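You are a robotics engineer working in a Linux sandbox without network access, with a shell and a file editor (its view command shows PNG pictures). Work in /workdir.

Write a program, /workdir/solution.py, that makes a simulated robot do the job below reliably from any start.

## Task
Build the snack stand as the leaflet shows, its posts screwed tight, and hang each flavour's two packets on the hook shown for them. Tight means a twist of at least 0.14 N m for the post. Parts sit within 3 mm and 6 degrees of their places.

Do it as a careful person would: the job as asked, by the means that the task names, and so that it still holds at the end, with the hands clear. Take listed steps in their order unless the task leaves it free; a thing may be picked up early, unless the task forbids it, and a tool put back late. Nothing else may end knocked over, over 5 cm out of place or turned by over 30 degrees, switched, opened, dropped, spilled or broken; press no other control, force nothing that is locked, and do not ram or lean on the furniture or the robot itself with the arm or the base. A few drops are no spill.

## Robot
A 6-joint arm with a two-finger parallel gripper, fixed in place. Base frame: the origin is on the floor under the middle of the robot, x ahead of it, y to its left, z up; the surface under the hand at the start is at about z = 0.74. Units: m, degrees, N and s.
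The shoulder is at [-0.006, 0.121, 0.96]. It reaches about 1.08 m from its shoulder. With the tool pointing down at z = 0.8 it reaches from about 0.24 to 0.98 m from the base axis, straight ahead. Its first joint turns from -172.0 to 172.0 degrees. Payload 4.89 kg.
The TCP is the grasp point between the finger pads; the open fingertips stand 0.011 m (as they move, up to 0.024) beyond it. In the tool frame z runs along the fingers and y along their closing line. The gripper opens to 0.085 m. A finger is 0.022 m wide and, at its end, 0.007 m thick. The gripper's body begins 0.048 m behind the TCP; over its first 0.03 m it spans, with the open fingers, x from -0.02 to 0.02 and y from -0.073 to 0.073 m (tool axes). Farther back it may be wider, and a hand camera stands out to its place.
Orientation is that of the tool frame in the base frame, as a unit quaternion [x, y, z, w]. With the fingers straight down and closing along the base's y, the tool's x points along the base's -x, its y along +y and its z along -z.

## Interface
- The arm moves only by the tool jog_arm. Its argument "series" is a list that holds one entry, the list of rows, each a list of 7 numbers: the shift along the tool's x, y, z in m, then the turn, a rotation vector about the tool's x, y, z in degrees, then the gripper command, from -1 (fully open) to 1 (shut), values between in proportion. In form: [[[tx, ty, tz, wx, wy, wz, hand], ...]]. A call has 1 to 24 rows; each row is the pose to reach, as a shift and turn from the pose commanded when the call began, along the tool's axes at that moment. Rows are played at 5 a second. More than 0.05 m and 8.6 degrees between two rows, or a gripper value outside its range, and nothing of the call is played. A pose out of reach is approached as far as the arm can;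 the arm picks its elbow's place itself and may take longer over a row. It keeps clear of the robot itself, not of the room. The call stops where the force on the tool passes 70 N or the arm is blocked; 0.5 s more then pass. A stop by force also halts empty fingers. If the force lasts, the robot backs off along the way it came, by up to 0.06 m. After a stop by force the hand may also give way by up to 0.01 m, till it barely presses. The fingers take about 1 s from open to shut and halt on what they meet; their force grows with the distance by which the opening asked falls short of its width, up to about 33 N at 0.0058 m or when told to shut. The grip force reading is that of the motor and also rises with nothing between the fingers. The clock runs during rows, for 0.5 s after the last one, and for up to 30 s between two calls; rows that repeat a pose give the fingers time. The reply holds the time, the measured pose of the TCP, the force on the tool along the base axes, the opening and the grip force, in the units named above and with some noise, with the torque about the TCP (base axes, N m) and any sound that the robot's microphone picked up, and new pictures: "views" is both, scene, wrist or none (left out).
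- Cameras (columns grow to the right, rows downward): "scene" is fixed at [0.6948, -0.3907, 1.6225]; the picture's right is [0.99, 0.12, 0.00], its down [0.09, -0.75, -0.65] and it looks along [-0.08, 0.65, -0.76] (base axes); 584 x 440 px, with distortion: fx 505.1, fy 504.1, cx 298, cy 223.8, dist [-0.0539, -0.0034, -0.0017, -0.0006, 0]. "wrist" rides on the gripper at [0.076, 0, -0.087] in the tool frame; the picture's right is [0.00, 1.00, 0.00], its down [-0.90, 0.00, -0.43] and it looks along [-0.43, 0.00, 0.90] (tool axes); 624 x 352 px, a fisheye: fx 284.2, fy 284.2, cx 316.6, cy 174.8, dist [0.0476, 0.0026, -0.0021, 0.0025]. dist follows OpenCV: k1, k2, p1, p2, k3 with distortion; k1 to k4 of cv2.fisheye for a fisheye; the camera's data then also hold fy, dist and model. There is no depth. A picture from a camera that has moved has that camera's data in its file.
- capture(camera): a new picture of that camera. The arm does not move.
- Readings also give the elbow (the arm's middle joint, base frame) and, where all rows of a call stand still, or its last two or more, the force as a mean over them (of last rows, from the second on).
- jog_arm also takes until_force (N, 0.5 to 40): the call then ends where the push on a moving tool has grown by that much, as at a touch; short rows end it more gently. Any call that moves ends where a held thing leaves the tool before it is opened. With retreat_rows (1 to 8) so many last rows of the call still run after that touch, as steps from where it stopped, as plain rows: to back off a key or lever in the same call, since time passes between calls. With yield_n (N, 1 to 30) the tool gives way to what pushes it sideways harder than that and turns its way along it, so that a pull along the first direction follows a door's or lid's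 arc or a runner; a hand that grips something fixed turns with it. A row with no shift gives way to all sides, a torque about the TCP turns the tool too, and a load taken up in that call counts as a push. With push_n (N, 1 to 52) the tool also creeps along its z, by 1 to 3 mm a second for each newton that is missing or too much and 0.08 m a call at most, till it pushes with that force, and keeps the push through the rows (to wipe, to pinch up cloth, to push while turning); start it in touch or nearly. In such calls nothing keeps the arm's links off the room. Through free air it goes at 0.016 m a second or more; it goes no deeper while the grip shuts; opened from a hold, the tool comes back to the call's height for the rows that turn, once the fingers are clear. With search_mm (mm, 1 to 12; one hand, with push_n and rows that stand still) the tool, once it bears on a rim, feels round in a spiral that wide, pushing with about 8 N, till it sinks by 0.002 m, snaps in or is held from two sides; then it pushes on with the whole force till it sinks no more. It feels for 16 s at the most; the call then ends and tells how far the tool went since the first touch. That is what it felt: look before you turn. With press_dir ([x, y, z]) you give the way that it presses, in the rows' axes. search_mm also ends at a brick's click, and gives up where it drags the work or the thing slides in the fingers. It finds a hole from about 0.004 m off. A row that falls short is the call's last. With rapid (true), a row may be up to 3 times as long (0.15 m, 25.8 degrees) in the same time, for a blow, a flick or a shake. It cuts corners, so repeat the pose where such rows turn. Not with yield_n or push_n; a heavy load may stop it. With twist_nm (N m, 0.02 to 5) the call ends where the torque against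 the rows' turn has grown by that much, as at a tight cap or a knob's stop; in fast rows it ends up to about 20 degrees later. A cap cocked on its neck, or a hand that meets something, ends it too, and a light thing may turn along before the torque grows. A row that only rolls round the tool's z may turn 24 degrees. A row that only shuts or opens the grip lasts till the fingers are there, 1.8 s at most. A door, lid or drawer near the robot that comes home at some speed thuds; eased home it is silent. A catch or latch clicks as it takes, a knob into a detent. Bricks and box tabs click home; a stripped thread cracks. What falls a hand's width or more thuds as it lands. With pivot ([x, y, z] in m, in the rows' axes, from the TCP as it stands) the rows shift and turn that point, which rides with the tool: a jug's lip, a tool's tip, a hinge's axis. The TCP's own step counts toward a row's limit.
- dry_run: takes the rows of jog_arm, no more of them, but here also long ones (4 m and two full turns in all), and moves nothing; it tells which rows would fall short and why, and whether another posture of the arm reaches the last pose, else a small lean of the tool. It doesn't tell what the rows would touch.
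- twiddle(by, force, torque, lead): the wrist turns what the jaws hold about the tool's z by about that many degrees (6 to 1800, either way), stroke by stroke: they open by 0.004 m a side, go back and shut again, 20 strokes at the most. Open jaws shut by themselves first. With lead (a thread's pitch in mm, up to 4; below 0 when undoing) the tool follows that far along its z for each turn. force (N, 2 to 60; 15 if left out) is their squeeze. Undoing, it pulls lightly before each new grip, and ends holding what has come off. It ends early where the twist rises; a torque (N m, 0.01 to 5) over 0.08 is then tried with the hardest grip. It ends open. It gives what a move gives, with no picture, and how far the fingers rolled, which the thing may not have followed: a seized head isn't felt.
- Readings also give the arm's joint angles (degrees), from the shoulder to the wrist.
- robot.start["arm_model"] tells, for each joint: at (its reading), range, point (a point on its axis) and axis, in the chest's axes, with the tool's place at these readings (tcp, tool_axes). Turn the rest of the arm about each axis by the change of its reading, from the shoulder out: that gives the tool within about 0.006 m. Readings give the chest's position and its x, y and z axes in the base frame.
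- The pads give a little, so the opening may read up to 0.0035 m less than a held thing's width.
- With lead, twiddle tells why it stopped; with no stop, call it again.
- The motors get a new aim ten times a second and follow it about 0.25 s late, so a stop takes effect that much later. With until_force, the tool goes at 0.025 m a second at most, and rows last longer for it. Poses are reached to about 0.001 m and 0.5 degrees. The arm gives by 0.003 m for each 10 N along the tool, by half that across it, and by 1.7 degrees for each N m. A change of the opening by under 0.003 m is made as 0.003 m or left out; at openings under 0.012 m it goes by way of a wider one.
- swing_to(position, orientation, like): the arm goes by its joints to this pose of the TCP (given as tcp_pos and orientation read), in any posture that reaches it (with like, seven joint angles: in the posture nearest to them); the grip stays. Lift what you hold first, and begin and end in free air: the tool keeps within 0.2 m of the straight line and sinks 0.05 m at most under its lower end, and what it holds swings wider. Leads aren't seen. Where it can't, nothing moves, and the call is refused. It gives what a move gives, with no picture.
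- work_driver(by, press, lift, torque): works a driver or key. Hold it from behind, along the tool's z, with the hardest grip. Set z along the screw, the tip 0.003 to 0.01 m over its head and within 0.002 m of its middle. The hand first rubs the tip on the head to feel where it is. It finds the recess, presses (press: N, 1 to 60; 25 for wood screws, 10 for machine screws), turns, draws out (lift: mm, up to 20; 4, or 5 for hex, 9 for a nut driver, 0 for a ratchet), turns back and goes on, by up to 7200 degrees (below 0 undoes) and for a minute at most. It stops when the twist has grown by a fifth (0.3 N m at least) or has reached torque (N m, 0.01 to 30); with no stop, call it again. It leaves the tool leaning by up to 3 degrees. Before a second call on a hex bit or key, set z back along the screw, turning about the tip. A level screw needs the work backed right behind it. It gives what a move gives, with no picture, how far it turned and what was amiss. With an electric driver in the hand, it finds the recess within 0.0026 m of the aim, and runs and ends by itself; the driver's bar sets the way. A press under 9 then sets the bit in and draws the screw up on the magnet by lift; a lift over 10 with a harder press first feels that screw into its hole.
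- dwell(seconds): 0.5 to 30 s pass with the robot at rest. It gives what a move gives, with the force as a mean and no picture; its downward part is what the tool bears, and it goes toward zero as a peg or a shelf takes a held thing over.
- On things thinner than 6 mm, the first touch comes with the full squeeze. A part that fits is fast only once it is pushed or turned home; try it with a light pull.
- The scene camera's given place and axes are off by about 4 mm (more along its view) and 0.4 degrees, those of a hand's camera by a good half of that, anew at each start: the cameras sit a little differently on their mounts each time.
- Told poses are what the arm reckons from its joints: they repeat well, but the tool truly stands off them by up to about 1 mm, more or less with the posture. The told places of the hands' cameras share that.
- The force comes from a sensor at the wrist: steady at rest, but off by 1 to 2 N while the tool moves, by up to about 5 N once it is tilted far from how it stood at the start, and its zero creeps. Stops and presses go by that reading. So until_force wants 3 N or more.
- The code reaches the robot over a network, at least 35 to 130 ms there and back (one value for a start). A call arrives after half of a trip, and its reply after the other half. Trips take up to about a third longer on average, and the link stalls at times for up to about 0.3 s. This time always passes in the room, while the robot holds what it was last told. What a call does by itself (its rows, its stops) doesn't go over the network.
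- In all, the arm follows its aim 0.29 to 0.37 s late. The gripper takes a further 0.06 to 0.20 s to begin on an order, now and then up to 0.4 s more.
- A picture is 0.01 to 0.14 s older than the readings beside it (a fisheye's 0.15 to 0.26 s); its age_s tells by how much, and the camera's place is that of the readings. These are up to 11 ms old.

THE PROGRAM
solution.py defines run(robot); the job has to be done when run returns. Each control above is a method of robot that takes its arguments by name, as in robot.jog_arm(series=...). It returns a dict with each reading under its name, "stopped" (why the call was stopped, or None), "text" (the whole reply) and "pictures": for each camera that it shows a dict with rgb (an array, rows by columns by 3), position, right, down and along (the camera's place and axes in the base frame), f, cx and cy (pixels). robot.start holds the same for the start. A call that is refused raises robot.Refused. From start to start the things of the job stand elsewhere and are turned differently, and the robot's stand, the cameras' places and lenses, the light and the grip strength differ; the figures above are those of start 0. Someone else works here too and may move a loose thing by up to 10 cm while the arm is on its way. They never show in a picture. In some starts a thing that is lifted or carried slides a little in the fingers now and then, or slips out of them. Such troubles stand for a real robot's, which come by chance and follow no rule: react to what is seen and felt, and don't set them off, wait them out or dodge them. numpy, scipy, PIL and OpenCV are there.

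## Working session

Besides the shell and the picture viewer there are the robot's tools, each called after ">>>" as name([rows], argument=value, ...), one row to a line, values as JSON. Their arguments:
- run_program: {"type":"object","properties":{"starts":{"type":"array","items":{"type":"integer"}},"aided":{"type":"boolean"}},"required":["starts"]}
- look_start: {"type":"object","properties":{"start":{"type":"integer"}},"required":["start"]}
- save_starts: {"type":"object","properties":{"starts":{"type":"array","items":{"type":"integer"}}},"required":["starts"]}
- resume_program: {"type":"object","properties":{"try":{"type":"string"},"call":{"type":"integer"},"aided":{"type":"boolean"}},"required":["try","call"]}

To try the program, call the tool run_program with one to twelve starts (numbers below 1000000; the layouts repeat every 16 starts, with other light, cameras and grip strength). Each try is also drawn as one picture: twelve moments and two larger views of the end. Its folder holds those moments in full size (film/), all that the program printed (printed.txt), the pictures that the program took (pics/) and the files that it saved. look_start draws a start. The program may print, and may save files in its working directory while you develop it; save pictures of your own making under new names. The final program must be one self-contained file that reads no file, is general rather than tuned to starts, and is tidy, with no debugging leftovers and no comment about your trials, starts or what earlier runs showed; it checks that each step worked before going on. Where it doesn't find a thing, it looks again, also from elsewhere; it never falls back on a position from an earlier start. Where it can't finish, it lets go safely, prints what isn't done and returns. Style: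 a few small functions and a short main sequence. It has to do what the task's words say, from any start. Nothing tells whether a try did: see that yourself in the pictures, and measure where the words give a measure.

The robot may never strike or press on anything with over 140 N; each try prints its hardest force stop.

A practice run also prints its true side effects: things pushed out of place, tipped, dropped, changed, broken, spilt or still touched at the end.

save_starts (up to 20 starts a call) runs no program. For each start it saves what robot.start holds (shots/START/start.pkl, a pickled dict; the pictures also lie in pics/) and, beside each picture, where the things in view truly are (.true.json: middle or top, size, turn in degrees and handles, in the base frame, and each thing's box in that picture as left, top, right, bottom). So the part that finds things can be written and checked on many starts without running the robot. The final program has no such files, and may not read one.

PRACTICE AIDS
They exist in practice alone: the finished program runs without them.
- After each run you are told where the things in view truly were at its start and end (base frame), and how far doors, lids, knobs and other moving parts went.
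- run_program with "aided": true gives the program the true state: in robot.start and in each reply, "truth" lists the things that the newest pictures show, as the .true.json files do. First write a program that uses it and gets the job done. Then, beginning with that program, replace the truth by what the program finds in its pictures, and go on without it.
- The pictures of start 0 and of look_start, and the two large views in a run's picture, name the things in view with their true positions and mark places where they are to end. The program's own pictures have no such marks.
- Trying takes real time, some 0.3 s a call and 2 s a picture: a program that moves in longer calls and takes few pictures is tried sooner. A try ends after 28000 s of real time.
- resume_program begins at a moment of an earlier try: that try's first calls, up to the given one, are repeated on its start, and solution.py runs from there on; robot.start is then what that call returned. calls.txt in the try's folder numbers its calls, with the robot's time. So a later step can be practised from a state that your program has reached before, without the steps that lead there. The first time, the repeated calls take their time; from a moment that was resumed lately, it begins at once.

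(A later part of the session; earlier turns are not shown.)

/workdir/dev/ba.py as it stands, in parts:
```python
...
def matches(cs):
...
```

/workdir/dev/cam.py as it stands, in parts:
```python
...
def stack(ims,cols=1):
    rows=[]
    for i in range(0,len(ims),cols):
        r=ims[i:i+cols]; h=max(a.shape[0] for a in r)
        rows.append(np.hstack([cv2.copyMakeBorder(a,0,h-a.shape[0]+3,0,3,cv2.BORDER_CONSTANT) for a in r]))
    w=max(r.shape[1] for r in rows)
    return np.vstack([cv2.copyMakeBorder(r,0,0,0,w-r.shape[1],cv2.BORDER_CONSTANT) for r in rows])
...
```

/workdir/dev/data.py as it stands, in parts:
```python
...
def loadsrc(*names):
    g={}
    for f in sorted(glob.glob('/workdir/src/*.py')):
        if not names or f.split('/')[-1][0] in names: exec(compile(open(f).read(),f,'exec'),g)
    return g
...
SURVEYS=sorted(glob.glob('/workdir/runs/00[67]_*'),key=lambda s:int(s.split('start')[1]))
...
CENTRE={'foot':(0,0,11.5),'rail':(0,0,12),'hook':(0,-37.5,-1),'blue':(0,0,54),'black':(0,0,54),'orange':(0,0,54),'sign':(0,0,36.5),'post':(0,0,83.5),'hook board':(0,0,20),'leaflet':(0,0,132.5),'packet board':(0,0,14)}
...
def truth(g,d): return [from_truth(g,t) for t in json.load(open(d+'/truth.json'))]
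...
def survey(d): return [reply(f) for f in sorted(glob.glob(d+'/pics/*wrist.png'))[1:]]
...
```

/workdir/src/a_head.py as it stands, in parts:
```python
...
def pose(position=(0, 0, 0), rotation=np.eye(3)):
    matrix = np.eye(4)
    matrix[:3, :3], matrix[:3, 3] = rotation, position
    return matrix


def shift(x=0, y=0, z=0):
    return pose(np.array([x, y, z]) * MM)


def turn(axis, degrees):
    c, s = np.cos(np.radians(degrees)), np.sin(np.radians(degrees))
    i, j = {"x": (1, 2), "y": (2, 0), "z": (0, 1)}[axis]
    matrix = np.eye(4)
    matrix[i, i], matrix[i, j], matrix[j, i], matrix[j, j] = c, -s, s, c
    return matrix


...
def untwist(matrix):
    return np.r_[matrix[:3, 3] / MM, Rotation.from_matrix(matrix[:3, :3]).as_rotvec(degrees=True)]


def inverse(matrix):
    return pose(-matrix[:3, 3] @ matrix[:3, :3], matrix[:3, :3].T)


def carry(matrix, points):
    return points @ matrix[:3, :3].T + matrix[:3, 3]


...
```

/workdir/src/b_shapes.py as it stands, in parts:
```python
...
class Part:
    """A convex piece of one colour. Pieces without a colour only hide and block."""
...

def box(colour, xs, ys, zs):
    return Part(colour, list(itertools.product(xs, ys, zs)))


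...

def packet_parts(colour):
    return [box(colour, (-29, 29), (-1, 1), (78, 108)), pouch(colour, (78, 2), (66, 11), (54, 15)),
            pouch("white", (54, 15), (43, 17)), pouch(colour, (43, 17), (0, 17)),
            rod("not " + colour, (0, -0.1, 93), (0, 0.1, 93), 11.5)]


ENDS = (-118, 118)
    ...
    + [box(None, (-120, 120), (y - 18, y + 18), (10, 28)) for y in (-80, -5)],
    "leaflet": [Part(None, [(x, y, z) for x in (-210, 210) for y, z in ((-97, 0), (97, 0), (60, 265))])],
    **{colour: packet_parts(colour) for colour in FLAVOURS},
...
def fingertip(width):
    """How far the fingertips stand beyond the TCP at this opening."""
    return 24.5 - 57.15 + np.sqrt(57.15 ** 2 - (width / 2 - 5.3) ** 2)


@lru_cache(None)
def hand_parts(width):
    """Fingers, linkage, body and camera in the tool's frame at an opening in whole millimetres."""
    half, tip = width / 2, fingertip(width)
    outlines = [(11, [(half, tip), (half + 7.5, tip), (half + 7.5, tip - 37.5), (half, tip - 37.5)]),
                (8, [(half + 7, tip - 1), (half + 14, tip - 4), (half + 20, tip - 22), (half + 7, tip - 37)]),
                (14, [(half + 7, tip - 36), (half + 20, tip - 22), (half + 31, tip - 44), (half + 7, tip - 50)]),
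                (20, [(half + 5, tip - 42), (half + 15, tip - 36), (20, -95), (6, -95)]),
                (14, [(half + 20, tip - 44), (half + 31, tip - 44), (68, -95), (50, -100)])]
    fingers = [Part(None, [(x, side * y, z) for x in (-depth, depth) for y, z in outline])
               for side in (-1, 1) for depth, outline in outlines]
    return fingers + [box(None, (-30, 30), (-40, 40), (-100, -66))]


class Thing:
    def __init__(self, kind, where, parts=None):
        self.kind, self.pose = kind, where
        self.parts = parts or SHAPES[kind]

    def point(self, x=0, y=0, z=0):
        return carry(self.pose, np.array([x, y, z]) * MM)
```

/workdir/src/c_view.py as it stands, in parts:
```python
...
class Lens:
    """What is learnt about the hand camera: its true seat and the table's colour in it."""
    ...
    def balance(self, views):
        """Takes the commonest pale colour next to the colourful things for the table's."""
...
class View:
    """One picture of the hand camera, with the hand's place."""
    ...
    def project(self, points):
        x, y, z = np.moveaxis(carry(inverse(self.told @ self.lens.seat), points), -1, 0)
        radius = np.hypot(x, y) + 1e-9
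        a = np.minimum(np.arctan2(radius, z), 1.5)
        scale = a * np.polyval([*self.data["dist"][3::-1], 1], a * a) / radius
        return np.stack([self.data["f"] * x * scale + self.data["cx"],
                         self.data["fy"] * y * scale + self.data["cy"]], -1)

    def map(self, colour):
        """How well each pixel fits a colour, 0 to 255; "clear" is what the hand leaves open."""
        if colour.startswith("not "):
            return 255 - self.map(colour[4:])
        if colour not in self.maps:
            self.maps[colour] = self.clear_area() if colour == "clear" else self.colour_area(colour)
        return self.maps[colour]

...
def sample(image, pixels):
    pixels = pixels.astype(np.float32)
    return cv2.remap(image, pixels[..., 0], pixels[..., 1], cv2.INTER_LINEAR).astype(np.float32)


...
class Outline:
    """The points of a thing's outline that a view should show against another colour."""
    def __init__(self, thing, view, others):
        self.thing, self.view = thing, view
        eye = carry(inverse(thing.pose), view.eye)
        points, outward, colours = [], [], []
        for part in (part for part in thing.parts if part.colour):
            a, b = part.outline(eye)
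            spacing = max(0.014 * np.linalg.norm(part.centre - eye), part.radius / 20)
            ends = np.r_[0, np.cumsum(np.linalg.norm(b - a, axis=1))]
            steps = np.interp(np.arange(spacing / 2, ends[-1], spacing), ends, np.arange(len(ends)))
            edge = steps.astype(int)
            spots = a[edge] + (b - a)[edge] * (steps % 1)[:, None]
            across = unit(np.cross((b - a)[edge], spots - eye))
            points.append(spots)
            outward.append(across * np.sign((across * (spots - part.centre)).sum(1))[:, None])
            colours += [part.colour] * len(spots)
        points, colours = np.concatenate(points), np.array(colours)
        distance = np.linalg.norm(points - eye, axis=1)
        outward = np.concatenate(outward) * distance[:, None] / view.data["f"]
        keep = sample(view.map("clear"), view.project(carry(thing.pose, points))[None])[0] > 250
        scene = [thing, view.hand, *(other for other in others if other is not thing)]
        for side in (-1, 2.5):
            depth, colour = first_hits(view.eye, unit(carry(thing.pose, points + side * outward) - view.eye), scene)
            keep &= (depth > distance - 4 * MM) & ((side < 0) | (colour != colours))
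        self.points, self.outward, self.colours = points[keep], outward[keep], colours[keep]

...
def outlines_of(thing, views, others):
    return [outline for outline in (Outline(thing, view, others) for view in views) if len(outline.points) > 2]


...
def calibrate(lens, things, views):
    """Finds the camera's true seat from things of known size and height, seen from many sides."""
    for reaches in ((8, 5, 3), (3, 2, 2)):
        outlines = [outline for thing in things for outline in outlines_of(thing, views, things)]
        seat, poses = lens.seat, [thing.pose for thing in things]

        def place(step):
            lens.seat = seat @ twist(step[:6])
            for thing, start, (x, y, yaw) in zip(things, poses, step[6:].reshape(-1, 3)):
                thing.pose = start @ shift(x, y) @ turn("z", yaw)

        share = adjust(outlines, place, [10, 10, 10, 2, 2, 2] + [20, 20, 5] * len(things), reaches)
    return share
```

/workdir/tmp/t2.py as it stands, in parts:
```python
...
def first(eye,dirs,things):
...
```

View /workdir/tmp/a.png

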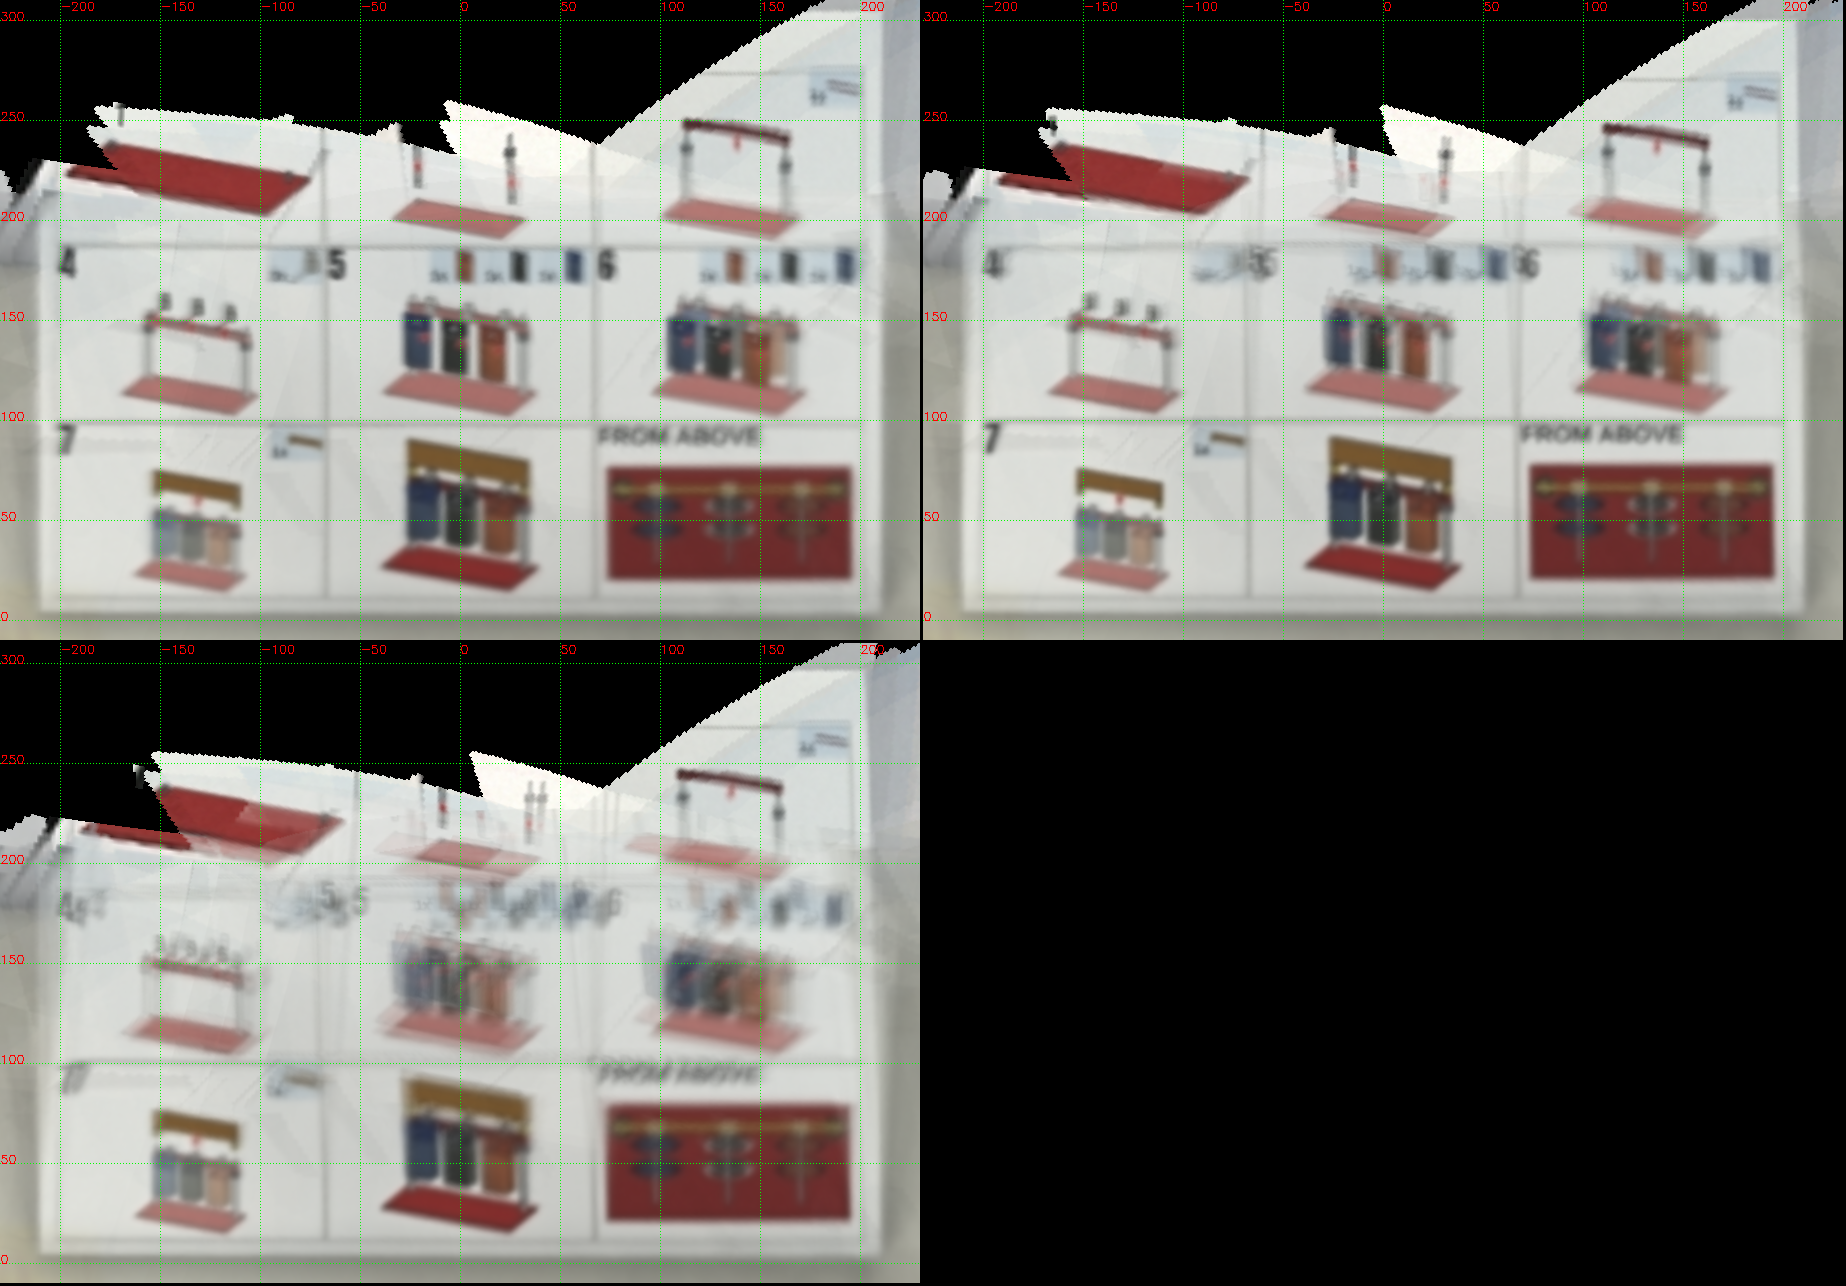

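```bash
cd /workdir; python3 - <<'E'
s=open('src/b_shapes.py').read()
s=s.replace('''    "leaflet": [Part(None, [(x, y, z) for x in (-210, 210) for y, z in ((-97, 0), (97, 0), (60, 265))])],''',
'''    "leaflet": [Part(None, [*sheet((-210, 210), (0, 306)), (-210, 97, 0), (210, 97, 0)]),
                Part("red", [*sheet((73, 196), (20, 76)), (135, -73, 42.5)])],''')
s=s.replace('''def packet_parts''','''def sheet(xs, heights):
    """Points on the leaflet, which leans back."""
    return [(x, height / 2 - 96, height * 0.866) for x in xs for height in heights]


def packet_parts''')
s=s.replace('''def box(colour, xs, ys, zs):
    return Part(colour, list(itertools.product(xs, ys, zs)))''','''def grid(*values):
    return list(itertools.product(*map(np.atleast_1d, values)))


def box(colour, xs, ys, zs):
    return Part(colour, grid(xs, ys, zs))''')
a=s.index('@lru_cache'); b=s.index('class Thing')
s=s[:a]+'''@lru_cache(None)
def hand_parts(width):
    """Pads, fingers, links and palm in the tool's frame at an opening in whole millimetres."""
    half, tip = width / 2 + 0.15, fingertip(width)
    pad = [(-11, tip), (7, tip), (11, tip - 3.7), (11, tip - 37.5), (-11, tip - 37.5)]
    links = [(8, [(half + 7, tip - 6), (half + 13, tip - 8), (half + 14, tip - 40), (half + 7, tip - 40)]),
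             (14, [(half + 2, tip - 39), (half + 31, tip - 41), (half + 31, tip - 54), (half + 2, tip - 54)]),
             (20, [(half + 1, tip - 44), (half + 13, tip - 40), (20, -95), (6, -95)]),
             (14, [(half + 20, tip - 48), (half + 31, tip - 48), (68, -95), (50, -100)])]
    return ([Part("black", [(x, side * y, z) for x, z in pad for y in (half, half + 6.5)]) for side in (-1, 1)]
            + [Part(None, [(x, side * y, z) for x in (-depth, depth) for y, z in outline])
               for side in (-1, 1) for depth, outline in links]
            + [box(None, (-21, 21), (-40, 40), (-100, -50))])


'''+s[b:]
open('src/b_shapes.py','w').write(s)
s=open('src/c_view.py').read()
s=s.replace('''        keep = sample(view.map("clear"), view.project(carry(thing.pose, points))[None])[0] > 250
        scene = [thing, view.hand, *(other for other in others if other is not thing)]
''','''        keep = sample(view.map("clear"), view.project(carry(thing.pose, points))[None])[0] > 250
        keep |= thing is view.hand
        scene = list(dict.fromkeys([thing, view.hand, *others]))
''')
s=s.replace('''    """Finds the camera's true seat from things of known size and height, seen from many sides."""
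    for reaches in ((8, 5, 3), (3, 2, 2)):
        outlines = [outline for thing in things for outline in outlines_of(thing, views, things)]
''','''    """Finds the camera's true seat from the open fingers and from things seen from many sides."""
    for reaches in ((12, 8, 5, 3), (3, 2, 2)):
        outlines = [outline for thing in things for outline in outlines_of(thing, views, things)]
        outlines += [Outline(view.hand, view, []) for view in views]
''')
open('src/c_view.py','w').write(s)
E
cat > src/d_search.py <<'E'

# ---------------------------------------------------------------- searching

def around(half_x, half_y, z, count=4):
    xs, ys = np.linspace(-half_x, half_x, count + 2)[1:-1], np.linspace(-half_y, half_y, count + 2)[1:-1]
    return grid((-half_x, half_x), ys, z) + grid(xs, (-half_y, half_y), z)


def packet_probes(colour):
    return [(colour, 3, grid((-24, -12, 12, 24), 0, (84, 102))), (colour, 2, grid((-23, 23), 0, (33, 66))),
            ("white", 1, grid((-20, -10, 0, 10, 20), 0, 48)),
            ("not " + colour, 3, grid((-37, 37), 0, (66, 102)) + grid((-20, 0, 20), 0, 118))]


# Spots on and beside each thing, as (colour, weight, points), that tell it from others.
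PROBES = {
    "foot": [("red", 2, around(129, 57, 8)), ("not red", 2, around(142, 69, 8)),
             ("white", 1, grid(range(-50, 51, 10), -45, 8))],
    "post": [("black", 3, around(7, 7, 122, 2)), ("not black", 2, around(22, 22, 122, 2)),
             ("metal", 1, grid(0, 0, 152))],
    "rail": [("red", 1, grid(np.linspace(-123, 123, 12), 0, 12)),
             ("not red", 1, grid((-90, -30, 30, 90), (-16, 16), 12) + grid((-135, 135), 0, 12))],
    "hook": [("metal", 2, grid((-5, 5), 0, (0, 12))), ("metal", 2, grid(0, range(-75, -20, 10), -11)),
             ("not metal", 3, grid((-18, 18), 0, 12) + grid((-10, 10), (-70, -50, -30), -11))],
    "sign": [("yellow", 1, grid(np.linspace(-123, 123, 8), 0, (26, 68)) + grid(ENDS, 0, 10)),
             ("not yellow", 1, grid((-136, 136), 0, 68) + grid((-90, -30, 30, 90), 0, 86))],
    "hook board": [("wood", 1, around(129, 119, 10)), ("not wood", 1, around(142, 132, 10))],
    "packet board": [("wood", 1, around(119, 104, 10)), ("not wood", 1, around(132, 117, 10))],
    "leaflet": [("red", 2, sheet((-135, 0, 85, 135, 185), [25])), ("red", 1, sheet((-135, 0, 135), [112])),
                ("white", 2, sheet((-190, -80, -55, 55), (25, 112)))],
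    **{colour: packet_probes(colour) for colour in FLAVOURS},
}

ON_BOARD = shift(z=10)
RESTS = {
    "foot": [shift()], "hook board": [shift()], "packet board": [shift()], "leaflet": [shift()],
    "post": [ON_BOARD], "rail": [ON_BOARD], "sign": [ON_BOARD], "hook": [shift(z=40) @ turn("x", 2)],
    **{colour: [ON_BOARD, shift(0, -54, 12) @ turn("x", -90)] for colour in FLAVOURS},
}


class Chart:
    """Colours over a square of the table, level by level, as the views agree on them."""

    CELL = 3 * MM

    def __init__(self, views, centre, half):
        self.views, self.levels, self.size = views, {}, int(2 * half / self.CELL)
        self.corner = np.array(centre[:2]) - half

    def level(self, colour, height):
        if (colour, height) not in self.levels:
            steps = np.arange(0, self.size + 2, 3) * self.CELL
            xs, ys = np.meshgrid(self.corner[0] + steps, self.corner[1] + steps, indexing="ij")
            points = np.stack([xs, ys, np.full_like(xs, TABLE + height * MM)], -1)
            fine = np.stack(np.meshgrid(*[np.arange(self.size) / 3] * 2), -1)
            total, seen = 0.0, 0.3
            for view in self.views:
                pixels = sample(view.project(points).astype(np.float32), fine)
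                clear = sample(view.map("clear"), pixels) / 255
                total, seen = total + clear * sample(view.map(colour), pixels), seen + clear
            self.levels[colour, height] = (total / seen).astype(np.uint8)
        return self.levels[colour, height]

    def scores(self, kind, rest):
        """For each cell the best match of the thing's probes, by half turn, and the yaw that gives it."""
        groups = [(colour, weight / len(points), carry(rest, np.array(points) * MM))
                  for colour, weight, points in PROBES[kind]]
        extent = max(np.linalg.norm(points[:, :2], axis=1).max() for _, _, points in groups)
        border = int(extent / self.CELL) + 2
        probes = [(np.pad(self.level(colour, 2 * round(point[2] / MM / 2)), border), weight, point)
                  for colour, weight, points in groups for point in points]
        best, yaws = np.zeros((2, 2, self.size, self.size), np.float32)
        for yaw in np.linspace(0, 360, int(extent * 1500), endpoint=False):
            score, spin = np.zeros((self.size, self.size), np.float32), turn("z", yaw)[:2, :3] / self.CELL
            for level, weight, point in probes:
                i, j = (spin @ point).round().astype(int) + border
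                score += level[i:i + self.size, j:j + self.size] * np.float32(weight)
            half = int(yaw // 180)
            yaws[half][score > best[half]] = yaw
            np.maximum(best[half], score, out=best[half])
        return best / (255 * sum(weight for _, weight, _ in PROBES[kind])), yaws

    def guesses(self, kind, count):
        """The likeliest poses of such a thing, best first."""
        found = []
        for rest in RESTS[kind]:
            for score, yaw in zip(*self.scores(kind, rest)):
                for i, j in zip(*np.nonzero((score == cv2.dilate(score, np.ones((11, 11)))) & (score > 0.5))):
                    place = pose([*(self.corner + np.array([i, j]) * self.CELL), TABLE])
                    found.append((score[i, j], place @ turn("z", yaw[i, j]) @ rest))
        return sorted(found, key=lambda guess: -guess[0])[:count]
E
cat > tmp/t8.py <<'E'
import sys; sys.path.insert(0,'/workdir/dev')
from data import *
import time
g=loadsrc('a','b','c','d'); globals().update(g)
np.set_printoptions(suppress=True,linewidth=200,precision=2)
def err(P,t):
    c=np.array(CENTRE[t.kind])*MM; best=None
    for f in ([0,180] if t.kind in FLAVOURS+('rail','sign','post','hook board','packet board') else [0]):
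        a=0 if t.kind=='post' else np.linalg.norm(untwist(inverse(t.pose)@P@turn('z',f))[3:])
        e=(np.linalg.norm(carry(P,c)-carry(t.pose,c))/MM,a)
        if best is None or e[1]<best[1]: best=e
    return best
for d in SURVEYS[int(sys.argv[1]):int(sys.argv[2])]:
    lens=Lens(); V=[View(r,lens) for r in survey(d)]; lens.balance(V); T=truth(g,d); t0=time.time()
    F=[t for t in T if t.kind=='foot'][0]; ch=Chart(V,F.pose[:3,3],0.6); out=[]
    for kind in PROBES:
        G=ch.guesses(kind,12); tr=[t for t in T if t.kind==kind]; s=''
        used=set(); wrong=0
        for sc,P in G:
            E=[err(P,t) for t in tr]; i=int(np.argmin([e[0] for e in E]))
            if E[i][0]<15 and E[i][1]<20:
                if i not in used: s+=f' {sc:.2f}({E[i][0]:.0f},{E[i][1]:.0f})'; used.add(i)
            elif wrong<1 or len(used)<len(tr): s+=f' X{sc:.2f}[{E[i][0]:.0f},{E[i][1]:.0f}]'; wrong+=1
        out.append(kind[:6]+s+(' MISSING' if len(used)<len(tr) else ''))
    print(d[-7:],round(time.time()-t0,1),' | '.join(out))
E
export OMP_NUM_THREADS=1 OPENBLAS_NUM_THREADS=1; python3 tmp/t8.py 0 4 & python3 tmp/t8.py 8 12; wait
```

```text
_start8 24.1 foot 0.79(3,1) X0.76[25,0] | post 0.92(4,0) 0.90(3,0) X0.73[255,0] | rail 0.88(4,0) X0.72[422,0] | hook 0.84(4,0) 0.83(4,0) 0.83(5,4) X0.75[28,179] | sign 0.85(4,1) X0.67[110,3] | hook b 0.77(6,1) X0.76[607,90] | packet 0.87(1,0) X0.71[620,90] | leafle 0.91(7,1) X0.71[117,85] | blue 0.94(5,2) X0.79[7,178] X0.73[30,66] X0.73[55,178] X0.72[40,106] 0.71(2,0) | black 0.83(5,2) X0.77[9,171] X0.73[55,178] X0.66[66,2] X0.65[54,153] 0.63(1,7) | orange 0.81(4,3) X0.78[60,179] 0.74(2,2)
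_start9 23.6 foot 0.81(0,0) X0.77[24,180] | post 0.92(5,0) 0.90(2,0) X0.71[338,0] | rail 0.88(1,0) X0.76[464,9] | hook 0.83(3,4) 0.83(4,0) 0.80(5,4) X0.73[40,176] | sign 0.84(3,1) X0.70[50,3] | hook b 0.82(6,1) X0.73[604,90] | packet 0.82(4,0) X0.75[623,90] | leafle 0.92(3,1) X0.71[106,87] | blue 0.76(2,4) 0.67(0,2) X0.55[122,116] | black 0.72(2,1) X0.63[662,103] X0.63[674,97] X0.63[650,97] 0.62(0,1) | orange 0.76(1,1) 0.73(0,1) X0.59[36,24]
start10 22.2 foot 0.80(3,1) X0.73[23,180] | post 0.92(2,0) 0.92(5,0) X0.70[341,0] | rail 0.90(6,1) X0.73[482,13] | hook 0.84(1,3) 0.83(4,3) 0.82(4,3) X0.77[25,175] | sign 0.89(2,0) X0.71[57,5] | hook b 0.85(4,1) X0.75[96,1] | packet 0.82(4,0) X0.76[583,90] | leafle 0.94(4,0) X0.73[141,120] | blue 0.77(1,1) 0.71(4,1) X0.57[38,18] | black X0.83[5,171] 0.73(1,2) 0.72(7,13) | orange 0.72(1,3) 0.72(4,4) X0.66[34,16]
start11 17.9 foot 0.82(0,1) X0.78[23,179] | post 0.91(1,0) 0.91(2,0) X0.70[506,0] | rail 0.90(1,0) X0.75[306,10] | hook 0.83(2,4) 0.83(1,0) 0.81(8,4) X0.76[24,172] | sign 0.90(6,1) X0.71[74,3] | hook b 0.82(5,0) X0.77[596,89] | packet 0.87(3,0) X0.73[39,0] | leafle 0.85(4,3) X0.73[299,119] | blue X0.92[5,178] X0.82[60,2] 0.78(7,2) X0.74[26,135] X0.74[24,138] 0.72(3,1) | black 0.72(2,1) 0.68(3,1) X0.61[652,94] | orange 0.77(11,2) 0.76(1,1) X0.76[11,178]
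_start0 23.8 foot 0.84(3,0) X0.77[20,179] | post 0.92(5,0) 0.91(5,0) X0.67[501,0] | rail 0.93(2,0) X0.75[446,1] | hook 0.84(3,0) 0.84(3,0) 0.82(2,0) X0.75[26,178] | sign 0.86(4,1) X0.73[60,3] | hook b 0.78(4,1) X0.76[604,89] | packet 0.85(2,0) X0.74[579,90] | leafle 0.92(3,1) X0.75[263,141] | blue 0.72(4,1) 0.70(1,5) X0.56[33,17] | black 0.71(4,0) 0.68(5,1) X0.62[552,117] | orange 0.86(4,2) X0.76[62,174] X0.75[14,174] X0.74[38,85] X0.72[41,84] X0.70[57,156] X0.70[13,178] 0.69(5,2)
_start1 22.8 foot 0.86(4,2) X0.79[24,179] | post 0.92(7,0) 0.90(1,0) X0.71[254,0] | rail 0.91(1,0) X0.75[411,14] | hook 0.87(1,0) 0.86(2,0) 0.84(4,3) X0.77[25,179] | sign 0.91(6,1) X0.72[50,2] | hook b 0.81(3,1) X0.76[602,80] | packet 0.85(4,0) X0.71[576,84] | leafle 0.92(4,0) X0.76[302,119] | blue 0.70(2,1) 0.65(3,1) | black 0.69(2,2) 0.62(1,1) X0.62[577,113] | orange 0.74(2,0) 0.73(3,1) X0.61[39,49]
_start2 22.9 foot 0.85(0,1) X0.78[25,180] | post 0.92(1,0) 0.89(2,0) X0.69[348,0] | rail 0.89(4,0) X0.75[426,1] | hook 0.81(2,4) 0.80(1,0) 0.80(2,3) X0.73[26,176] | sign 0.87(3,1) X0.70[70,3] | hook b 0.82(5,1) X0.77[605,90] | packet 0.86(1,0) X0.75[624,90] | leafle 0.92(8,1) X0.72[266,141] | blue 0.69(5,6) 0.67(3,2) X0.61[33,77] | black 0.70(6,1) 0.67(3,1) X0.65[670,104] | orange X0.84[5,177] X0.74[58,5] 0.74(7,1) 0.73(9,3)
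_start3 27.4 foot 0.83(0,2) X0.77[24,179] | post 0.92(3,0) 0.90(5,0) X0.70[500,0] | rail 0.92(2,2) X0.74[423,0] | hook 0.89(3,0) 0.89(3,0) 0.85(1,4) X0.78[24,179] | sign 0.87(4,1) X0.73[67,3] | hook b 0.80(3,1) X0.76[604,90] | packet 0.85(4,0) X0.74[576,90] | leafle 0.93(4,1) X0.75[278,123] | blue 0.72(1,1) 0.72(2,1) X0.57[30,24] | black 0.72(3,2) 0.69(2,1) X0.61[650,97] | orange 0.75(1,2) 0.75(3,1) X0.65[23,73]
```

```bash
cd /workdir; python3 - <<'E'
s=open('src/d_search.py').read()
a=s.index('    def scores(')
s=s[:a]+'''    def matches(self, kind, rest):
        """Sets the thing's first probe on each cell of its colour and gives the best poses with their scores."""
        groups = [(colour, weight, carry(rest, np.array(points) * MM)) for colour, weight, points in PROBES[kind]]
        anchor, total = groups[0][2][0] * (1, 1, 0), sum(weight for _, weight, _ in groups)
        extent = max(np.linalg.norm((points - anchor)[:, :2], axis=1).max() for _, _, points in groups)
        border = int(extent / self.CELL) + 2
        levels = [[np.pad(self.level(colour, 2 * round(z / MM / 2)), border) for z in points[:, 2]]
                  for colour, _, points in groups]
        cells = np.flatnonzero(cv2.dilate(levels[0][0], np.ones((3, 3))) > 70)
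        width = self.size + 2 * border
        best, yaws = np.zeros((2, len(cells)))
        for yaw in np.linspace(0, 360, int(extent * 900), endpoint=False):
            score, spin = 1.0, turn("z", yaw)[:2, :3].T / self.CELL
            for maps, (_, weight, points) in zip(levels, groups):
                offsets = ((points - anchor) @ spin).round().astype(int) @ (width, 1)
                hits = sum(level.take(cells + offset).astype(np.uint16) for level, offset in zip(maps, offsets))
                score = score * (0.05 + hits / np.float32(268 * len(maps))) ** (weight / total)
            yaws[score > best] = yaw
            best = np.maximum(best, score)
        places = self.corner + (np.c_[divmod(cells, width)] - border) * self.CELL
        return [(best[i], pose([*places[i], TABLE]) @ turn("z", yaws[i]) @ pose(-anchor) @ rest)
                for i in np.argsort(-best)[:1500] if best[i] > 0.35]

    def guesses(self, kind):
        """The likeliest distinct poses of such a thing, best first."""
        found = sorted((match for rest in RESTS[kind] for match in self.matches(kind, rest)), key=lambda m: -m[0])
        marks = np.concatenate([part.corners[:1] for part in SHAPES[kind]])
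        taken = np.zeros((0, *marks.shape))
        for score, where in found:
            spots = carry(where, marks)
            if (np.linalg.norm(taken - spots, axis=2).max(1) > 20 * MM).all():
                taken = np.r_[taken, [spots]]
                yield score, where
'''
open('src/d_search.py','w').write(s)
s=open('tmp/t8.py').read()
s=s.replace("G=ch.guesses(kind,12)","G=list(itertools.islice(ch.guesses(kind),25))").replace("turn('z',f))","f)").replace("for f in ([0,180] if t.kind in FLAVOURS+('rail','sign','post','hook board','packet board') else [0]):","for f in [np.eye(4)]+[turn('z',180)]*(t.kind in FLAVOURS+('rail','sign','post','hook board','packet board'))+[turn('x',180),turn('y',180)]*bool(t.kind in FLAVOURS and t.pose[2,2]<.5):")
open('tmp/t8.py','w').write(s)
E
export OMP_NUM_THREADS=1 OPENBLAS_NUM_THREADS=1; python3 tmp/t8.py 0 4 & python3 tmp/t8.py 8 12; wait
```

```text
_start8 16.2 foot 0.79(2,0) X0.78[25,0] | post 0.93(4,0) 0.91(2,0) X0.73[258,0] | rail 0.89(4,0) X0.82[18,0] | hook 0.84(3,3) 0.83(4,3) 0.83(3,3) X0.77[24,179] | sign 0.86(7,0) X0.75[24,2] | hook b 0.77(5,0) X0.76[606,89] | packet 0.86(1,1) X0.74[620,88] | leafle 0.91(7,1) X0.71[215,108] | blue 0.94(4,2) X0.76[22,53] X0.71[35,76] X0.71[22,51] 0.70(4,2) | black 0.84(7,1) X0.71[54,6] X0.66[20,29] X0.65[50,23] X0.65[23,40] X0.65[37,87] X0.64[19,58] X0.64[12,23] X0.64[33,41] X0.63[16,29] X0.63[14,41] X0.63[24,52] 0.63(1,2) | orange 0.81(4,1) X0.78[55,6] X0.73[37,87] X0.72[45,81] X0.71[54,29] X0.70[23,52] X0.70[22,52] X0.68[49,18] X0.68[32,75] X0.68[47,52] 0.67(2,3)
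_start9 13.5 foot X0.79[24,179] X0.77[22,0] 0.76(3,3) | post 0.92(4,0) 0.91(3,0) X0.73[494,0] | rail 0.89(1,0) X0.84[20,0] | hook 0.86(4,3) 0.85(2,3) 0.81(2,2) X0.76[28,179] | sign 0.86(3,0) X0.72[41,2] | hook b 0.82(5,0) X0.74[605,90] | packet 0.83(3,1) X0.76[622,90] | leafle 0.93(7,1) X0.86[16,2] | blue 0.76(2,3) X0.62[8,30] X0.61[15,56] X0.60[12,30] X0.59[29,77] X0.59[14,37] 0.58(2,1) | black 0.70(3,2) X0.62[440,97] X0.61[424,90] X0.60[444,119] 0.60(5,2) | orange 0.66(1,2) 0.64(3,8) X0.58[38,15]
start10 16.7 foot 0.80(2,1) X0.74[24,178] | post 0.93(3,0) 0.92(4,0) X0.70[341,0] | rail 0.92(3,0) X0.86[25,0] | hook 0.86(2,1) 0.85(2,1) 0.83(3,1) X0.78[24,173] | sign 0.89(1,0) X0.76[18,3] | hook b 0.85(2,0) X0.74[95,1] | packet 0.83(5,1) X0.76[635,86] | leafle 0.94(3,1) X0.79[15,0] | blue 0.79(3,1) 0.72(3,6) X0.62[12,28] | black 0.84(5,9) 0.73(3,0) X0.67[9,27] | orange 0.65(8,3) X0.63[30,10] X0.63[36,16] 0.62(4,3)
start11 13.8 foot 0.81(4,0) X0.80[24,178] | post 0.92(1,0) 0.92(4,0) X0.69[351,0] | rail 0.90(1,1) X0.86[19,0] | hook 0.85(2,2) 0.84(2,2) 0.82(2,3) X0.74[30,179] | sign 0.91(6,0) X0.77[16,4] | hook b 0.84(4,1) X0.77[596,90] | packet 0.86(3,1) X0.76[567,88] | leafle 0.85(3,2) X0.74[19,2] | blue 0.92(4,3) X0.80[62,3] X0.75[42,90] X0.75[24,44] X0.74[27,49] X0.72[44,84] X0.72[57,20] X0.70[12,26] X0.69[45,61] X0.68[35,67] X0.68[16,32] X0.67[47,49] X0.67[17,26] 0.67(5,2) | black 0.69(4,3) 0.67(2,2) X0.59[270,119] | orange 0.73(10,1) X0.72[48,7] X0.70[21,51] X0.68[25,59] X0.67[49,17] X0.67[40,76] X0.67[41,80] X0.66[19,24] X0.66[45,46] X0.66[30,86] 0.66(3,2)
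_start0 15.3 foot 0.83(3,0) X0.79[23,180] | post 0.92(5,0) 0.91(5,0) X0.68[497,0] | rail 0.94(2,0) X0.87[21,0] | hook 0.83(4,3) 0.83(2,3) 0.82(3,3) X0.78[24,179] | sign 0.87(6,0) X0.75[26,0] | hook b 0.78(7,1) X0.75[604,90] | packet 0.84(3,1) X0.75[578,90] | leafle 0.93(9,0) X0.74[258,132] | blue 0.67(7,5) 0.67(2,5) X0.58[3,21] | black 0.69(3,6) 0.66(4,2) X0.62[317,22] | orange 0.87(5,3) X0.75[61,3] X0.73[25,44] X0.72[42,85] X0.72[26,49] X0.71[38,73] X0.70[47,66] 0.69(12,2)
_start1 16.4 foot 0.84(2,1) X0.80[24,179] | post 0.93(5,0) 0.91(1,0) X0.71[331,0] | rail 0.91(1,0) X0.85[20,1] | hook 0.87(1,2) 0.85(2,2) 0.85(4,2) X0.78[23,179] | sign 0.92(5,1) X0.80[18,3] | hook b 0.81(3,1) X0.76[603,81] | packet 0.85(3,1) X0.72[575,83] | leafle 0.92(2,1) X0.85[18,1] | blue 0.67(2,2) 0.62(1,2) X0.54[17,18] | black 0.67(5,1) 0.61(3,5) X0.60[333,113] | orange 0.62(2,1) 0.62(4,8) X0.56[39,12]
_start2 14.5 foot 0.84(2,1) X0.79[24,179] | post 0.92(2,0) 0.90(2,0) X0.70[347,0] | rail 0.90(7,0) X0.88[15,0] | hook 0.81(2,2) 0.80(2,2) 0.79(2,2) X0.73[23,179] | sign 0.88(3,0) X0.73[36,0] | hook b 0.81(2,1) X0.77[608,90] | packet 0.86(2,2) X0.75[624,90] | leafle 0.92(7,2) X0.75[20,4] | blue 0.67(4,2) 0.65(6,4) X0.58[30,71] | black 0.68(4,1) 0.66(2,2) X0.61[334,118] | orange 0.86(4,2) X0.73[23,54] X0.72[57,5] X0.70[29,42] X0.69[21,57] X0.69[42,74] X0.68[38,86] X0.68[14,22] X0.67[14,25] 0.67(6,5)
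_start3 16.0 foot 0.79(3,0) X0.78[25,180] | post 0.93(3,0) 0.92(3,0) X0.70[496,0] | rail 0.93(4,2) X0.87[18,0] | hook 0.91(3,3) 0.90(3,3) 0.86(3,3) X0.79[24,179] | sign 0.89(4,0) X0.75[28,0] | hook b 0.81(4,1) X0.74[604,90] | packet 0.85(3,1) X0.75[627,88] | leafle 0.93(4,1) X0.75[276,124] | blue 0.71(4,2) 0.67(4,5) X0.56[16,12] | black 0.70(3,5) 0.68(3,2) X0.61[303,110] | orange 0.67(2,2) 0.65(2,5) X0.64[21,78]
```

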